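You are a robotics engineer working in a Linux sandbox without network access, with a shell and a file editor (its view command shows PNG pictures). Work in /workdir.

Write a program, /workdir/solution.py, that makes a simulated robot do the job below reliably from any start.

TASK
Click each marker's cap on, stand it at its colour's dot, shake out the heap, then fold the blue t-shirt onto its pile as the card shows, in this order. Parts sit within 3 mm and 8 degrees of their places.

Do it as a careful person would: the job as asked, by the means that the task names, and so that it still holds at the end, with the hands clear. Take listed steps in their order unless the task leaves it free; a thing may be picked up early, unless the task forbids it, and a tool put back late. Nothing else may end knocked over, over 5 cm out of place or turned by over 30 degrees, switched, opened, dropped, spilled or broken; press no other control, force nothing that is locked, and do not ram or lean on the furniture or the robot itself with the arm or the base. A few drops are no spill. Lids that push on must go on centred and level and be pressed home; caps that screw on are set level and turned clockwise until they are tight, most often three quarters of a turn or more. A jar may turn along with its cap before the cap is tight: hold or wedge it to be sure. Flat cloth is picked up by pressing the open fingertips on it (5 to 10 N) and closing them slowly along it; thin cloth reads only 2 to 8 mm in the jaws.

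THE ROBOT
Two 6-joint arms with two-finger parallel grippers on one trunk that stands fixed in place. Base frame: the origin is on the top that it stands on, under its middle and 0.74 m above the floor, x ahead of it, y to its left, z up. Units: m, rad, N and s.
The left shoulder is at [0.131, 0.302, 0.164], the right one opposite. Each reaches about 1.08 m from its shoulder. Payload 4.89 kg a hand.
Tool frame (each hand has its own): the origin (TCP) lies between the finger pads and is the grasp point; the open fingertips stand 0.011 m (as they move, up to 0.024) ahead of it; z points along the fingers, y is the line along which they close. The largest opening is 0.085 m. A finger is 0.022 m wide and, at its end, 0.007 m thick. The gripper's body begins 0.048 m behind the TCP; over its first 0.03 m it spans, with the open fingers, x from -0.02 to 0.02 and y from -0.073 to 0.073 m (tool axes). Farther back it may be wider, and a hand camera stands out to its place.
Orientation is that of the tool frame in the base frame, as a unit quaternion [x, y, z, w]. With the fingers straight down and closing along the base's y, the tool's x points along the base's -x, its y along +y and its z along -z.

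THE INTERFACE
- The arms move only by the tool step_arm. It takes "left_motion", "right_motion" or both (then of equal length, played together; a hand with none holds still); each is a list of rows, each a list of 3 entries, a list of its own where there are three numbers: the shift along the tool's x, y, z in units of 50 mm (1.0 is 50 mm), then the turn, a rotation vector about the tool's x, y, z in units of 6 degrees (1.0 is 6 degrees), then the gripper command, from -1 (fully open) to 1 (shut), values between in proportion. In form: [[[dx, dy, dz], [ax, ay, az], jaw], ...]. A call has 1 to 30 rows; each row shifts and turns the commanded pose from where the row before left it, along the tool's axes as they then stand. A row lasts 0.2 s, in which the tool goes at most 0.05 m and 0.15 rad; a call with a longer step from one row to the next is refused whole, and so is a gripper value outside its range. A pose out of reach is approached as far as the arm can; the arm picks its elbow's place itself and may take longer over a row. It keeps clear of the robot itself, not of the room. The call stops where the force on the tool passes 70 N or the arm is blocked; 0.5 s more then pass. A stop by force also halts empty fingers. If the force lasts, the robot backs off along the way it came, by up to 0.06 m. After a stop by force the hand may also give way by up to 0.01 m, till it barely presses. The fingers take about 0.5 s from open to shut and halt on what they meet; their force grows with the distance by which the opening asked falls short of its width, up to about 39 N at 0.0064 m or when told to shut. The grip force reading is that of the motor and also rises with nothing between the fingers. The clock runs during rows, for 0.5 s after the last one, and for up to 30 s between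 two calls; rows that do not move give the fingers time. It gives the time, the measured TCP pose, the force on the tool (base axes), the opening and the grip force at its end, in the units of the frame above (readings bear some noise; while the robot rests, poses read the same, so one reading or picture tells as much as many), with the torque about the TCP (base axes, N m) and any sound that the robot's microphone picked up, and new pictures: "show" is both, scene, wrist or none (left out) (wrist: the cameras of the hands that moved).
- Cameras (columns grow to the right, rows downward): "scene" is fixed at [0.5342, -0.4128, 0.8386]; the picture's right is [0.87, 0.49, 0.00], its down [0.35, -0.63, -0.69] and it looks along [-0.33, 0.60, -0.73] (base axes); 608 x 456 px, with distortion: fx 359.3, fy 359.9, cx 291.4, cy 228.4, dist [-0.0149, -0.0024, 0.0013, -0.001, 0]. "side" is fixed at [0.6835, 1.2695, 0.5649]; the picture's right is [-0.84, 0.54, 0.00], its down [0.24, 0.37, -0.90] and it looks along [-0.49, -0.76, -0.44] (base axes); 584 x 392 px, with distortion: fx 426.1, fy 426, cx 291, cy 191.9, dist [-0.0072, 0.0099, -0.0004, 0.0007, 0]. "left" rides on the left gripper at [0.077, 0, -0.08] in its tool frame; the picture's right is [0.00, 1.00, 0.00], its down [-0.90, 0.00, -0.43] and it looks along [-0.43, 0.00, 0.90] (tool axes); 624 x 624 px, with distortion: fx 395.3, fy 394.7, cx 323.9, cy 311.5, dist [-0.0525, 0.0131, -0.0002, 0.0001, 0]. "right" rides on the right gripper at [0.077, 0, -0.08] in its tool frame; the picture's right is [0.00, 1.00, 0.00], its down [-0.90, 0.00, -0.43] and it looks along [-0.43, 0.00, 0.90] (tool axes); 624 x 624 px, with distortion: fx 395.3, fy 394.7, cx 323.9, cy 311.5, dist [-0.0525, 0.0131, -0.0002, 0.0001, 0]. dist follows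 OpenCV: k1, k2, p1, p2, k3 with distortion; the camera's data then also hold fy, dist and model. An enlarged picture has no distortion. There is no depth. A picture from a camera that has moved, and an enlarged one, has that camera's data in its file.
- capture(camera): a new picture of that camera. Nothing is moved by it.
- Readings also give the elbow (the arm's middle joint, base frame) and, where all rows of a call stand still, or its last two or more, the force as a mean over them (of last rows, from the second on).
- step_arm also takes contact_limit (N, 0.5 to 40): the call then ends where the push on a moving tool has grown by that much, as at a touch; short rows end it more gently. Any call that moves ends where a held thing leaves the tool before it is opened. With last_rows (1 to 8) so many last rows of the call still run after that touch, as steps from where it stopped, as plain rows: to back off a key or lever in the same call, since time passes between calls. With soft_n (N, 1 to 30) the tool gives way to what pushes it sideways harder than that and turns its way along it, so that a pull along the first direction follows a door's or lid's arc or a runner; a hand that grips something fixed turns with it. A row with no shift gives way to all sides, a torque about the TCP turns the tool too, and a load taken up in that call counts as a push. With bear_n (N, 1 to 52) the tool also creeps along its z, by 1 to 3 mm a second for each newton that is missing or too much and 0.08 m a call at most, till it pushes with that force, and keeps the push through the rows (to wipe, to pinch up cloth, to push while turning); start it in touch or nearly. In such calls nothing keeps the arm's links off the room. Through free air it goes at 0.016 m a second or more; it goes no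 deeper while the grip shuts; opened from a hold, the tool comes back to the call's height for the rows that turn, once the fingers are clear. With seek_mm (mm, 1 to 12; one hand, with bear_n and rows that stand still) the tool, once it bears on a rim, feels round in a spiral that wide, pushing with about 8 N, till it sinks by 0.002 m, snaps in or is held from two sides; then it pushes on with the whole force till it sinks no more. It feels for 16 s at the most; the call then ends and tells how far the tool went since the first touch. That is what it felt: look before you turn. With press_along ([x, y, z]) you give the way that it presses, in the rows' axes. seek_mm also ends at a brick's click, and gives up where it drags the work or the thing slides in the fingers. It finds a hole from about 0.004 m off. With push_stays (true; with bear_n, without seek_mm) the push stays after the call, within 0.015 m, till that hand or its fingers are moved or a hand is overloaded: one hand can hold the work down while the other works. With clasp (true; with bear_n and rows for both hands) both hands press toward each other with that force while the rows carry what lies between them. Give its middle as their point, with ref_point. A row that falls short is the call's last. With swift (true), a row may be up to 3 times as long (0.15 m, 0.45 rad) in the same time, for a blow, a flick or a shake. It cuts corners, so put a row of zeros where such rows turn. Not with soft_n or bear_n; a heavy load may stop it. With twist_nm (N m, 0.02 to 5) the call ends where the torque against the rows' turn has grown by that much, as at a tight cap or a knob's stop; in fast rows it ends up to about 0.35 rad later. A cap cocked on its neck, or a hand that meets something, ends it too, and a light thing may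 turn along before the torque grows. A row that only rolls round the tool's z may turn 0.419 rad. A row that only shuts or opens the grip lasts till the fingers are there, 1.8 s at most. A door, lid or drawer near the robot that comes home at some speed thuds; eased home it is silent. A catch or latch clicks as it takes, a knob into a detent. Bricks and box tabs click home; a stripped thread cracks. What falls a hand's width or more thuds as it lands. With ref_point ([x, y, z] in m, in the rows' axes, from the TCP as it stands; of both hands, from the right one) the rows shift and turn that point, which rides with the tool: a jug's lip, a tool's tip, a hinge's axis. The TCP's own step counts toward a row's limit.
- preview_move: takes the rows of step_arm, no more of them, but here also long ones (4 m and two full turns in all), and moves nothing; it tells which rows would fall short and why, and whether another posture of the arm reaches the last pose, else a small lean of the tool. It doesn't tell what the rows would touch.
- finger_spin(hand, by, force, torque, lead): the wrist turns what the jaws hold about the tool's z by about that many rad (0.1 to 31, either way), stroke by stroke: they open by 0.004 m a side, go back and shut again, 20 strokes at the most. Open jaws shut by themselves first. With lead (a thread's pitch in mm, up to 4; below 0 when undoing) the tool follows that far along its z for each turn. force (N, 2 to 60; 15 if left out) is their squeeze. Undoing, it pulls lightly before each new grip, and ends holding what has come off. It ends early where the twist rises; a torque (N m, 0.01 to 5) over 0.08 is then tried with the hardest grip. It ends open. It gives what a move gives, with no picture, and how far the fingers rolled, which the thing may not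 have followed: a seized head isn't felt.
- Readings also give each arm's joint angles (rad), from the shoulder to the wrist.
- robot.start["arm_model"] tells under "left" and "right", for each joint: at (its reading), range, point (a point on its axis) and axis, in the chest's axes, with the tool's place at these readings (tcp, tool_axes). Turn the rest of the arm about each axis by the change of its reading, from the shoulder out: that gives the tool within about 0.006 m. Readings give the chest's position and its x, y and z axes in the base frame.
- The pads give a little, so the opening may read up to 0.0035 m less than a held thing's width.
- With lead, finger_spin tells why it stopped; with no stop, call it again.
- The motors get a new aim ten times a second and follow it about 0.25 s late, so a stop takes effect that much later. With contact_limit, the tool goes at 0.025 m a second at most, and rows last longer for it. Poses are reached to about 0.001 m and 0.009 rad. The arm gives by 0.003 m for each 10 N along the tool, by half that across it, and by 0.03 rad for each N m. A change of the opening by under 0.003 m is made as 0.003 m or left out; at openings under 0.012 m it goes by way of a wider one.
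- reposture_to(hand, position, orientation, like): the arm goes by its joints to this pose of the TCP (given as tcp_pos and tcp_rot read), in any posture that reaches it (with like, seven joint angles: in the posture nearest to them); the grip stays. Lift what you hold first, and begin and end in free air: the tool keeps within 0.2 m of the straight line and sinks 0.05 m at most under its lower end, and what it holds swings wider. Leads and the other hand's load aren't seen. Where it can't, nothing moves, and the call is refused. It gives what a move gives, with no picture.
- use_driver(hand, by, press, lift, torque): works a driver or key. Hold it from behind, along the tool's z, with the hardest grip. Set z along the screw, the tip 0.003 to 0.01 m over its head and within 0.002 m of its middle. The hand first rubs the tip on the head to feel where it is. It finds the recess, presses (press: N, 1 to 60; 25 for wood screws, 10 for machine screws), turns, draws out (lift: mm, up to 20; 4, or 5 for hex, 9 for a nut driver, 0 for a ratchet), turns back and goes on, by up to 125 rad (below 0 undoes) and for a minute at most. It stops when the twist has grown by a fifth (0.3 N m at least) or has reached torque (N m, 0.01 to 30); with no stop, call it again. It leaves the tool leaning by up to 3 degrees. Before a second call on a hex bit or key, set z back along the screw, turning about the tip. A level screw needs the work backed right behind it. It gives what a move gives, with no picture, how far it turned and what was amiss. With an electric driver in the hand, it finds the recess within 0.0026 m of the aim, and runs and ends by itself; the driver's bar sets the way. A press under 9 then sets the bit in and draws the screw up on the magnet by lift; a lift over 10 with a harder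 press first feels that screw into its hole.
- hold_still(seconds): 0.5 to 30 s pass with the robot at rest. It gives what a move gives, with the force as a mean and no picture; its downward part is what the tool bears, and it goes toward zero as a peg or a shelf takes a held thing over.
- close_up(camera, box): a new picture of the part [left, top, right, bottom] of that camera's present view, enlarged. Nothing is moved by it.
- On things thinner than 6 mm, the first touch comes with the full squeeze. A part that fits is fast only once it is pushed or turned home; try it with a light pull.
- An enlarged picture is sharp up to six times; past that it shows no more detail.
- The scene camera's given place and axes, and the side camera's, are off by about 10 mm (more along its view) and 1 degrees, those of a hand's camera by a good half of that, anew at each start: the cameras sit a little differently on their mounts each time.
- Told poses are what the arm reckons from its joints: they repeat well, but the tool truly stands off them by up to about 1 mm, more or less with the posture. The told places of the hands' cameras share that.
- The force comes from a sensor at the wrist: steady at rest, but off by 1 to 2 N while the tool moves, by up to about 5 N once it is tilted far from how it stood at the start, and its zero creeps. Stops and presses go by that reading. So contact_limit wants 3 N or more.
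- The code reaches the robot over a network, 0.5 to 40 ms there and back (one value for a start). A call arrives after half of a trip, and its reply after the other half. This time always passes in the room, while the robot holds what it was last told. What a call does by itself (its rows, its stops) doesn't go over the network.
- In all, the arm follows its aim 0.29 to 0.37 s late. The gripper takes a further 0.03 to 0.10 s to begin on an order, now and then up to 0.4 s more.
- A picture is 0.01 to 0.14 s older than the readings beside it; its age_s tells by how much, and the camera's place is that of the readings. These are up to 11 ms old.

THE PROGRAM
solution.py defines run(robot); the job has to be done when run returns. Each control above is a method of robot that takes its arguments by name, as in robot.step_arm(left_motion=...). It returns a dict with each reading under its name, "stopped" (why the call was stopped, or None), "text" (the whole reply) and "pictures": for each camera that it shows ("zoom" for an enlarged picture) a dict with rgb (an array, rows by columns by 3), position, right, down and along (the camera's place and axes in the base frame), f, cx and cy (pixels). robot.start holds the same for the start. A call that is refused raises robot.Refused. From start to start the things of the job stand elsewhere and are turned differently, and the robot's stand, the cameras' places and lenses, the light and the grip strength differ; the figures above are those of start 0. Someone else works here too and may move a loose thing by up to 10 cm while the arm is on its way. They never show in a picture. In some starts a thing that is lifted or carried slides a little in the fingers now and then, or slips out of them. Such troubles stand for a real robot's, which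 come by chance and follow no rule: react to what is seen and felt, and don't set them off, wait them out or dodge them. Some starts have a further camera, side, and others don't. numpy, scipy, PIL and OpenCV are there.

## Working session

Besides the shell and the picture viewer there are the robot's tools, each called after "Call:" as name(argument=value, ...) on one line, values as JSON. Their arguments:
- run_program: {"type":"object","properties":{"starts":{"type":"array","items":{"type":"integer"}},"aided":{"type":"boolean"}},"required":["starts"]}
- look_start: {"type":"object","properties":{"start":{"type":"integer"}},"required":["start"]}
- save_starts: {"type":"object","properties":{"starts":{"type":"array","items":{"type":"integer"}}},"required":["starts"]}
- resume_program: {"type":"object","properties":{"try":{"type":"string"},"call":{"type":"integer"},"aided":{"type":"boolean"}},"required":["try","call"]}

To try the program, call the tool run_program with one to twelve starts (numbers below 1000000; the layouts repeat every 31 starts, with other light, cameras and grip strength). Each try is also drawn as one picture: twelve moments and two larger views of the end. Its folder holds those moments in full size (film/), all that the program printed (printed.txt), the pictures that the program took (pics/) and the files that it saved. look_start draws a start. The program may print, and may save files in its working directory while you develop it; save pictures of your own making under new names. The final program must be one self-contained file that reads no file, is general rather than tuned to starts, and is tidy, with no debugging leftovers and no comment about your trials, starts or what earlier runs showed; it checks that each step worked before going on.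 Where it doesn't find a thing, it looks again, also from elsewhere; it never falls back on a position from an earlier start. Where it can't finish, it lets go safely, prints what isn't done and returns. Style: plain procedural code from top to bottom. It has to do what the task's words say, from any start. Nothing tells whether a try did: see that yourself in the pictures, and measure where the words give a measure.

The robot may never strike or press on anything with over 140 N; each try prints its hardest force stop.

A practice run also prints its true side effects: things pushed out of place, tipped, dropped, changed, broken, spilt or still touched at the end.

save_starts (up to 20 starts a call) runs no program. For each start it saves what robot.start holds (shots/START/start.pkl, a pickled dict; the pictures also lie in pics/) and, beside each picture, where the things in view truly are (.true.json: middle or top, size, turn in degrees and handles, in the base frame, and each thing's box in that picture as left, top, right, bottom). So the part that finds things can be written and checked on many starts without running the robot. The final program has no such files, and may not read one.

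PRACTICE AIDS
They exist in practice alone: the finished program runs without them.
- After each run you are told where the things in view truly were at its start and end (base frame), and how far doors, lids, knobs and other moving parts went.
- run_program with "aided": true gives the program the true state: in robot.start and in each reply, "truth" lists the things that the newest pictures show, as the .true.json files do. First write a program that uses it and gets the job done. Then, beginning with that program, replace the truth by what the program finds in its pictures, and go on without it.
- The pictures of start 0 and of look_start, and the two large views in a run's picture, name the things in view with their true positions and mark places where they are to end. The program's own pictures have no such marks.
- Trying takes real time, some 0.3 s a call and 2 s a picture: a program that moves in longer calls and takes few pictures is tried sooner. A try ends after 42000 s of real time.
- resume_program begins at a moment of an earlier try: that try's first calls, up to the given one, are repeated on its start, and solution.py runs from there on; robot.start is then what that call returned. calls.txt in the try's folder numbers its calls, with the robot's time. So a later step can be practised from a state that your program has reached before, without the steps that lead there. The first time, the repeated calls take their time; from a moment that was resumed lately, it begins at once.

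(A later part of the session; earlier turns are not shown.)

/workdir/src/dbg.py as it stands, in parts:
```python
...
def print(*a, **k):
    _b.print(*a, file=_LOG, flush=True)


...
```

```bash
cd /workdir; python t78.py 080 | sed -E "s/\{'span': 0.395, //; s/, 'drift.*//; s/'//g; s/ r\[.*l\[[^]]*\]//"; for d in runs/080_start{132,134,133,85,64}; do echo $d; grep -E "^hang|^variant|STUCK|CRASH" $d/log.txt | sed -E "s/, 'drift.*//; s/ +/ /g; s/\[ /[/g"; done; python t64.py '080_start*'; python - <<'E'
import cv2
im=cv2.imread('/workdir/tmp/a.png'); print(im.shape)
E
W=5 python t64.py '080_start1[03]*' && cp tmp/a.png tmp/b.png && W=5 python t64.py '080_start146' '080_start[68]*'
```

```text
080_102/v06  from diag    dy +0.10 r 61 l 20 sp 0.324 0.394 T0.0 -> 0.91 open 0.93 ang 95/106 d[-75 -43] hem [   5 -119] [  2 168] high: 0.035, lead: 0.035
080_102/v07  from flat    dy +0.10 r 27 l 24 sp 0.370 0.395 T0.8 -> 0.73 open 0.94 ang 97/106 d[-51 -48] hem [   1 -134] [ 23 195] high: 0.1, lead: 0.0
080_102/v11  from diag    dy +0.10 r 24 l 20 sp 0.322 0.396 T0.1 -> 0.51 open 0.82 ang 100/106 d[-26 -35] hem [  31 -156] [  6 121] high: 0.1, lead: 0.035
080_132/v06  from diag    dy +0.10 r 41 l 20 sp 0.369 0.396 T2.0 -> 0.70 open 0.86 ang 90/106 d[-82 -65] hem [ 16 -89] [103 124] high: 0.1, lead: 0.0
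080_132/v07  from flat    dy +0.10 r 20 l 44 sp 0.296 0.343 T2.2 -> 0.58 open 0.89 ang 97/106 d[-35 -76] hem [   9 -103] [ 71 213] high: 0.1, lead: 0.035
080_132/v11  from diag    dy +0.10 r 20 l 24 sp 0.345 0.394 T1.8 -> 0.83 open 0.93 ang 104/106 d[-10  -3] hem [  10 -166] [  0 169] high: 0.035, lead: 0.035
080_133/v06  from diag    dy +0.10 r 20 l 27 sp 0.360 0.394 T2.0 -> 0.92 open 0.98 ang 101/106 d[ -1 -26] hem [   3 -165] [  3 164] high: 0.035, lead: 0.035
080_133/v07  from flat    dy +0.10 r 41 l 24 sp 0.361 0.395 T2.6 -> 0.75 open 0.92 ang 110/106 d[-9  6] hem [   3 -172] [  3 169] high: 0.1, lead: 0.0
080_133/v11  from diag    dy +0.10 r 31 l 24 sp 0.313 0.393 T1.6 -> 0.59 open 0.86 ang 100/106 d[-32 -19] hem [   3 -140] [ -2 130] high: 0.1, lead: 0.035
080_134/v06  from diag    dy +0.10 r 56 l 16 sp 0.354 0.396 T1.2 -> 0.70 open 0.87 ang 90/106 d[-76 -63] hem [ 13 -97] [109 142] high: 0.1, lead: 0.035
080_134/v07  from flat    dy +0.10 r 60 l 56 sp 0.292 0.337 T1.2 -> 0.53 open 0.82 ang 104/106 d[ -9 -72] hem [ 110 -161] [ 67 177] high: 0.035, lead: 0.035
080_134/v11  from diag    dy +0.10 r 48 l 16 sp 0.360 0.394 T1.6 -> 0.58 open 0.83 ang 95/106 d[-57 -48] hem [  14 -159] [152  95] high: 0.1, lead: 0.0
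080_135/v06  from diag    dy +0.10 r 25 l 15 sp 0.353 0.394 T1.8 -> 0.93 open 0.97 ang 98/106 d[-14 -36] hem [   4 -164] [  3 163] high: 0.1, lead: 0.035
080_135/v07  from flat    dy +0.10 r 20 l 27 sp 0.356 0.394 T3.2 -> 0.79 open 0.94 ang 107/106 d[-24  -2] hem [   5 -146] [ 17 171] high: 0.035, lead: 0.035
080_135/v11  from diag    dy +0.10 r 27 l 15 sp 0.373 0.394 T2.1 -> 0.66 open 0.93 ang 96/106 d[-34 -45] hem [  11 -132] [ 16 161] high: 0.1, lead: 0.0
080_137/v06  from diag    dy -0.10 r 24 l 48 sp 0.343 0.395 T1.0 -> 0.95 open 0.94 ang 97/100 d[-18  -7] hem [   2 -149] [ 23 169] high: 0.035, lead: 0.035
080_137/v07  from flat    dy -0.10 r 24 l 32 sp 0.330 0.394 T2.1 -> 0.92 open 0.89 ang 105/100 d[-14  17] hem [   7 -156] [ 11 173] high: 0.1, lead: 0.0
080_137/v11  from diag    dy -0.10 r 20 l 24 sp 0.373 0.395 T0.7 -> 0.95 open 0.95 ang 100/100 d[-5 -3] hem [   1 -159] [ 11 172] high: 0.1, lead: 0.035
080_146/v06  from diag    dy +0.10 r 19 l 24 sp 0.360 0.394 T0.6 -> 0.98 open 0.99 ang 104/106 d[  7 -11] hem [   3 -178] [  5 170] high: 0.1, lead: 0.0
080_146/v07  from flat    dy +0.10 r 29 l 29 sp 0.366 0.394 T1.2 -> 0.95 open 0.98 ang 103/106 d[-27 -19] hem [   3 -156] [  3 173] high: 0.1, lead: 0.035
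080_146/v11  from diag    dy +0.10 r 19 l 24 sp 0.367 0.394 T0.5 -> 0.76 open 0.94 ang 101/106 d[-24 -19] hem [  -3 -145] [ 31 167] high: 0.035, lead: 0.035
080_64/v07   from diag    dy +0.05 r 26 l 16 sp 0.362 0.395 T1.6 -> 0.97 open 0.98 ang 103/106 d[-10  -6] hem [  -4 -168] [  7 169] high: 0.1, lead: 0.0
080_64/v08   from flat    dy +0.05 r 19 l 29 sp 0.364 0.395 T1.9 -> 0.94 open 0.98 ang 105/106 d[-1 -6] hem [   6 -166] [  5 174] high: 0.1, lead: 0.035
080_64/v12   from diag    dy +0.05 r 32 l 19 sp 0.363 0.395 T1.8 -> 0.75 open 0.90 ang 104/106 d[-11  -3] hem [  -1 -155] [ 26 170] high: 0.035, lead: 0.035
080_68/v06   from diag    dy +0.00 r 33 l 20 sp 0.359 0.395 T0.8 -> 0.93 open 0.96 ang 101/104 d[-13 -16] hem [   3 -167] [  8 160] high: 0.035, lead: 0.035
080_68/v07   from flat    dy +0.00 r 20 l 20 sp 0.356 0.395 T2.0 -> 0.90 open 0.97 ang 104/104 d[-9 -2] hem [  -1 -161] [  9 177] high: 0.1, lead: 0.0
080_68/v11   from diag    dy +0.00 r 26 l 20 sp 0.368 0.396 T1.6 -> 0.83 open 0.92 ang 100/104 d[-21 -12] hem [  -7 -157] [  3 168] high: 0.1, lead: 0.035
080_83/v06   from diag    dy -0.10 r 24 l 20 sp 0.365 0.396 T0.9 -> 0.99 open 0.96 ang 97/100 d[ -3 -16] hem [   3 -178] [  6 164] high: 0.1, lead: 0.035
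080_83/v07   from flat    dy -0.10 r 29 l 24 sp 0.363 0.393 T2.8 -> 0.94 open 0.88 ang 108/100 d[-4 18] hem [   8 -177] [ -1 171] high: 0.035, lead: 0.035
080_83/v11   from diag    dy -0.10 r 20 l 20 sp 0.364 0.394 T1.4 -> 0.99 open 0.96 ang 96/100 d[  1 -11] hem [   1 -164] [  3 173] high: 0.1, lead: 0.0
080_85/v06   from diag    dy +0.10 r 48 l 24 sp 0.355 0.395 T0.4 -> 0.73 open 0.88 ang 95/106 d[-62 -50] hem [ 22 -95] [ 33 133] high: 0.1, lead: 0.0
080_85/v07   from flat    dy +0.10 r 20 l 52 sp 0.337 0.393 T1.9 -> 0.66 open 0.92 ang 98/106 d[-48 -33] hem [  -2 -124] [ 57 206] high: 0.1, lead: 0.035
080_85/v11   from diag    dy +0.10 r 28 l 20 sp 0.355 0.394 T1.0 -> 0.58 open 0.85 ang 96/106 d[-56 -45] hem [  11 -124] [ 30 124] high: 0.035, lead: 0.035
080_86/v06   from diag    dy +0.05 r 23 l 16 sp 0.373 0.395 T0.0 -> 0.81 open 0.95 ang 104/106 d[-18 -11] hem [   9 -164] [ 25 170] high: 0.1, lead: 0.035
080_86/v07   from flat    dy +0.05 r 20 l 16 sp 0.337 0.394 T0.3 -> 0.93 open 0.99 ang 105/106 d[-20  -6] hem [   3 -171] [  7 175] high: 0.035, lead: 0.035
080_86/v11   from diag    dy +0.05 r 23 l 20 sp 0.357 0.395 T-0.2 -> 0.73 open 0.93 ang 101/106 d[-18 -17] hem [   5 -144] [ -1 145] high: 0.1, lead: 0.0
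runs/080_start132
variant {'span': 0.395, 'high': 0.1, 'lead': 0.0
hang a left [-19 367 -22] hem [2 -19 7] [19 46 -250] cuff [-16 377 -31] [-10 125 -480] neck [-10 337 -291] T 1.2
hang b left [-20 394 -23] hem [1 -19 7] [22 39 -250] cuff [-18 404 -33] [-8 147 -473] neck [-10 337 -282] T 2.0
hang c left [-20 378 107] hem [2 -18 7] [22 -3 -247] cuff [-18 389 99] [18 281 -400] neck [-60 396 -157] T 1.7
hang d left [-21 393 1] hem [2 -19 7] [35 22 -249] cuff [-19 404 -8] [-7 169 -465] neck [-24 353 -263] T 2.1
hang e left [-34 394 0] hem [2 -17 10] [36 25 -253] cuff [-33 404 -10] [-14 173 -471] neck [-37 358 -267] T 1.6
variant {'span': 0.395, 'high': 0.1, 'lead': 0.035
hang c left [-17 329 94] hem [-31 -18 -50] [0 18 -345] cuff [-13 348 94] [-61 221 -397] neck [-29 335 -167] T 2.2
hang e left [-30 342 34] hem [-36 -21 -42] [27 -6 -348] cuff [-26 361 34] [-55 188 -442] neck [-36 325 -226] T 2.5
variant {'span': 0.395, 'high': 0.035, 'lead': 0.035
hang c left [-20 393 40] hem [0 11 5] [3 -20 -330] cuff [-22 406 45] [-27 295 -470] neck [-42 390 -234] T 1.7
hang e left [-34 391 39] hem [-1 12 3] [5 -19 -332] cuff [-37 404 44] [-36 299 -472] neck [-59 390 -234] T 1.4
runs/080_start134
variant {'span': 0.395, 'high': 0.1, 'lead': 0.035
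hang a left [-18 352 -19] hem [3 -4 -4] [31 61 -257] cuff [-9 359 -23] [-16 105 -487] neck [-14 322 -307] T 0.3
hang b left [-20 394 -21] hem [3 -5 -4] [24 58 -257] cuff [-15 402 -25] [-6 135 -479] neck [-17 337 -293] T 0.9
hang c left [-19 379 108] hem [3 -4 -4] [37 2 -253] cuff [-10 387 105] [10 262 -410] neck [-38 403 -175] T 0.8
hang d left [-21 392 40] hem [3 -4 -4] [46 38 -255] cuff [-14 401 36] [-4 202 -455] neck [-23 376 -241] T 0.8
hang e left [-34 391 39] hem [3 -5 -3] [46 39 -259] cuff [-27 400 35] [-13 207 -459] neck [-38 380 -244] T 0.9
variant {'span': 0.395, 'high': 0.035, 'lead': 0.035
hang c left [-17 333 34] hem [-13 21 9] [-71 -9 -327] cuff [-8 358 38] [-49 228 -449] neck [-30 325 -220] T 1.2
hang e left [-29 332 33] hem [-13 23 6] [-69 -10 -329] cuff [-21 357 37] [-54 236 -451] neck [-41 324 -221] T 0.9
variant {'span': 0.395, 'high': 0.1, 'lead': 0.0
hang c left [-21 380 108] hem [1 -12 0] [19 59 -224] cuff [-14 397 109] [-47 274 -404] neck [-9 382 -171] T 1.7
hang e left [-34 392 0] hem [1 -11 2] [1 73 -240] cuff [-28 411 2] [-31 214 -477] neck [-18 351 -268] T 1.7
runs/080_start133
variant {'span': 0.395, 'high': 0.035, 'lead': 0.035
hang a left [-19 359 -20] hem [-10 -3 -9] [62 26 -324] cuff [-18 363 -24] [-8 153 -522] neck [-10 339 -312] T 1.7
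hang b left [-19 393 -22] hem [-9 -4 -9] [57 -10 -329] cuff [-18 397 -26] [9 192 -511] neck [-42 343 -302] T 2.3
hang c left [-21 392 38] hem [-10 -3 -9] [38 -18 -331] cuff [-21 397 34] [-3 248 -478] neck [-31 382 -252] T 2.0
hang d left [-20 393 40] hem [-10 -3 -8] [38 -19 -331] cuff [-20 397 36] [-1 249 -476] neck [-33 381 -250] T 2.1
hang e left [-35 393 39] hem [-8 -6 -8] [35 -22 -333] cuff [-34 397 35] [-8 255 -479] neck [-49 386 -251] T 1.5
variant {'span': 0.395, 'high': 0.1, 'lead': 0.0
hang c left [-20 379 108] hem [0 -14 -1] [-6 61 -326] cuff [-6 399 102] [-55 338 -376] neck [-31 376 -130] T 1.9
hang e left [-36 394 0] hem [0 -13 2] [1 -37 -331] cuff [-21 414 -6] [-63 262 -469] neck [-45 375 -238] T 1.9
variant {'span': 0.395, 'high': 0.1, 'lead': 0.035
hang c left [-18 378 108] hem [4 -13 -6] [-19 11 -273] cuff [-10 393 109] [-33 340 -404] neck [-26 361 -167] T 1.7
hang e left [-37 391 39] hem [5 -14 -3] [-8 -30 -274] cuff [-29 405 40] [-58 284 -464] neck [-39 363 -235] T 1.1
runs/080_start85
variant {'span': 0.395, 'high': 0.1, 'lead': 0.0
hang a left [-16 353 -20] hem [7 -10 -7] [17 32 -274] cuff [-17 354 -17] [-4 131 -487] neck [-17 334 -292] T -0.2
hang b left [-19 394 -22] hem [7 -9 -8] [30 26 -275] cuff [-19 396 -20] [-4 165 -479] neck [0 344 -285] T 0.6
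hang c left [-20 379 108] hem [9 -8 -5] [7 -8 -273] cuff [-21 392 112] [11 287 -400] neck [-25 409 -164] T 0.4
hang d left [-20 394 1] hem [8 -8 -5] [38 -1 -273] cuff [-22 406 3] [9 195 -463] neck [-4 351 -264] T 1.2
hang e left [-34 394 0] hem [9 -9 -4] [39 2 -277] cuff [-36 406 3] [-4 200 -469] neck [-13 360 -266] T 1.1
variant {'span': 0.395, 'high': 0.1, 'lead': 0.035
hang c left [-20 380 108] hem [-14 -2 -13] [-22 57 -325] cuff [-12 397 114] [-37 272 -382] neck [-43 368 -153] T 1.7
hang e left [-34 392 39] hem [-12 -3 -16] [-19 -2 -333] cuff [-27 411 44] [-51 245 -436] neck [-47 359 -222] T 2.0
variant {'span': 0.395, 'high': 0.035, 'lead': 0.035
hang c left [-21 392 39] hem [1 -22 10] [-74 64 -245] cuff [-21 405 42] [-14 244 -457] neck [-14 376 -234] T 0.8
hang e left [-35 390 38] hem [1 -19 15] [-75 62 -253] cuff [-35 402 42] [-22 248 -460] neck [-29 377 -235] T 0.8
runs/080_start64
variant {'span': 0.395, 'high': 0.1, 'lead': 0.0
hang a left [-18 361 -20] hem [2 -14 -1] [-35 -15 -321] cuff [-13 369 -22] [-18 168 -522] neck [-24 354 -307] T 0.9
hang b left [-20 394 -21] hem [2 -14 -2] [-25 -14 -324] cuff [-19 401 -25] [-32 212 -506] neck [-33 338 -297] T 1.4
hang c left [-20 379 108] hem [2 -13 -2] [-1 34 -324] cuff [-20 398 106] [-4 291 -414] neck [-39 399 -180] T 1.4
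hang d left [-21 394 1] hem [2 -14 -1] [-20 -24 -322] cuff [-21 411 -1] [-14 229 -481] neck [-45 350 -271] T 1.5
hang e left [-33 394 0] hem [2 -12 4] [-22 -28 -331] cuff [-34 411 -2] [-20 236 -496] neck [-57 367 -280] T 1.2
variant {'span': 0.395, 'high': 0.1, 'lead': 0.035
hang c left [-19 378 108] hem [1 -7 -3] [17 38 -330] cuff [-17 396 114] [-51 288 -404] neck [-33 401 -167] T 1.5
hang e left [-32 392 40] hem [1 -7 0] [18 -17 -335] cuff [-31 410 46] [-63 274 -458] neck [-43 388 -235] T 1.2
variant {'span': 0.395, 'high': 0.035, 'lead': 0.035
hang c left [-20 392 39] hem [9 -11 -8] [-2 -2 -310] cuff [-10 401 36] [-47 276 -453] neck [-34 353 -234] T 1.4
hang e left [-34 392 39] hem [9 -11 -5] [-5 3 -321] cuff [-24 402 37] [-52 286 -461] neck [-48 369 -236] T 1.1
(2700, 1620, 3)
```

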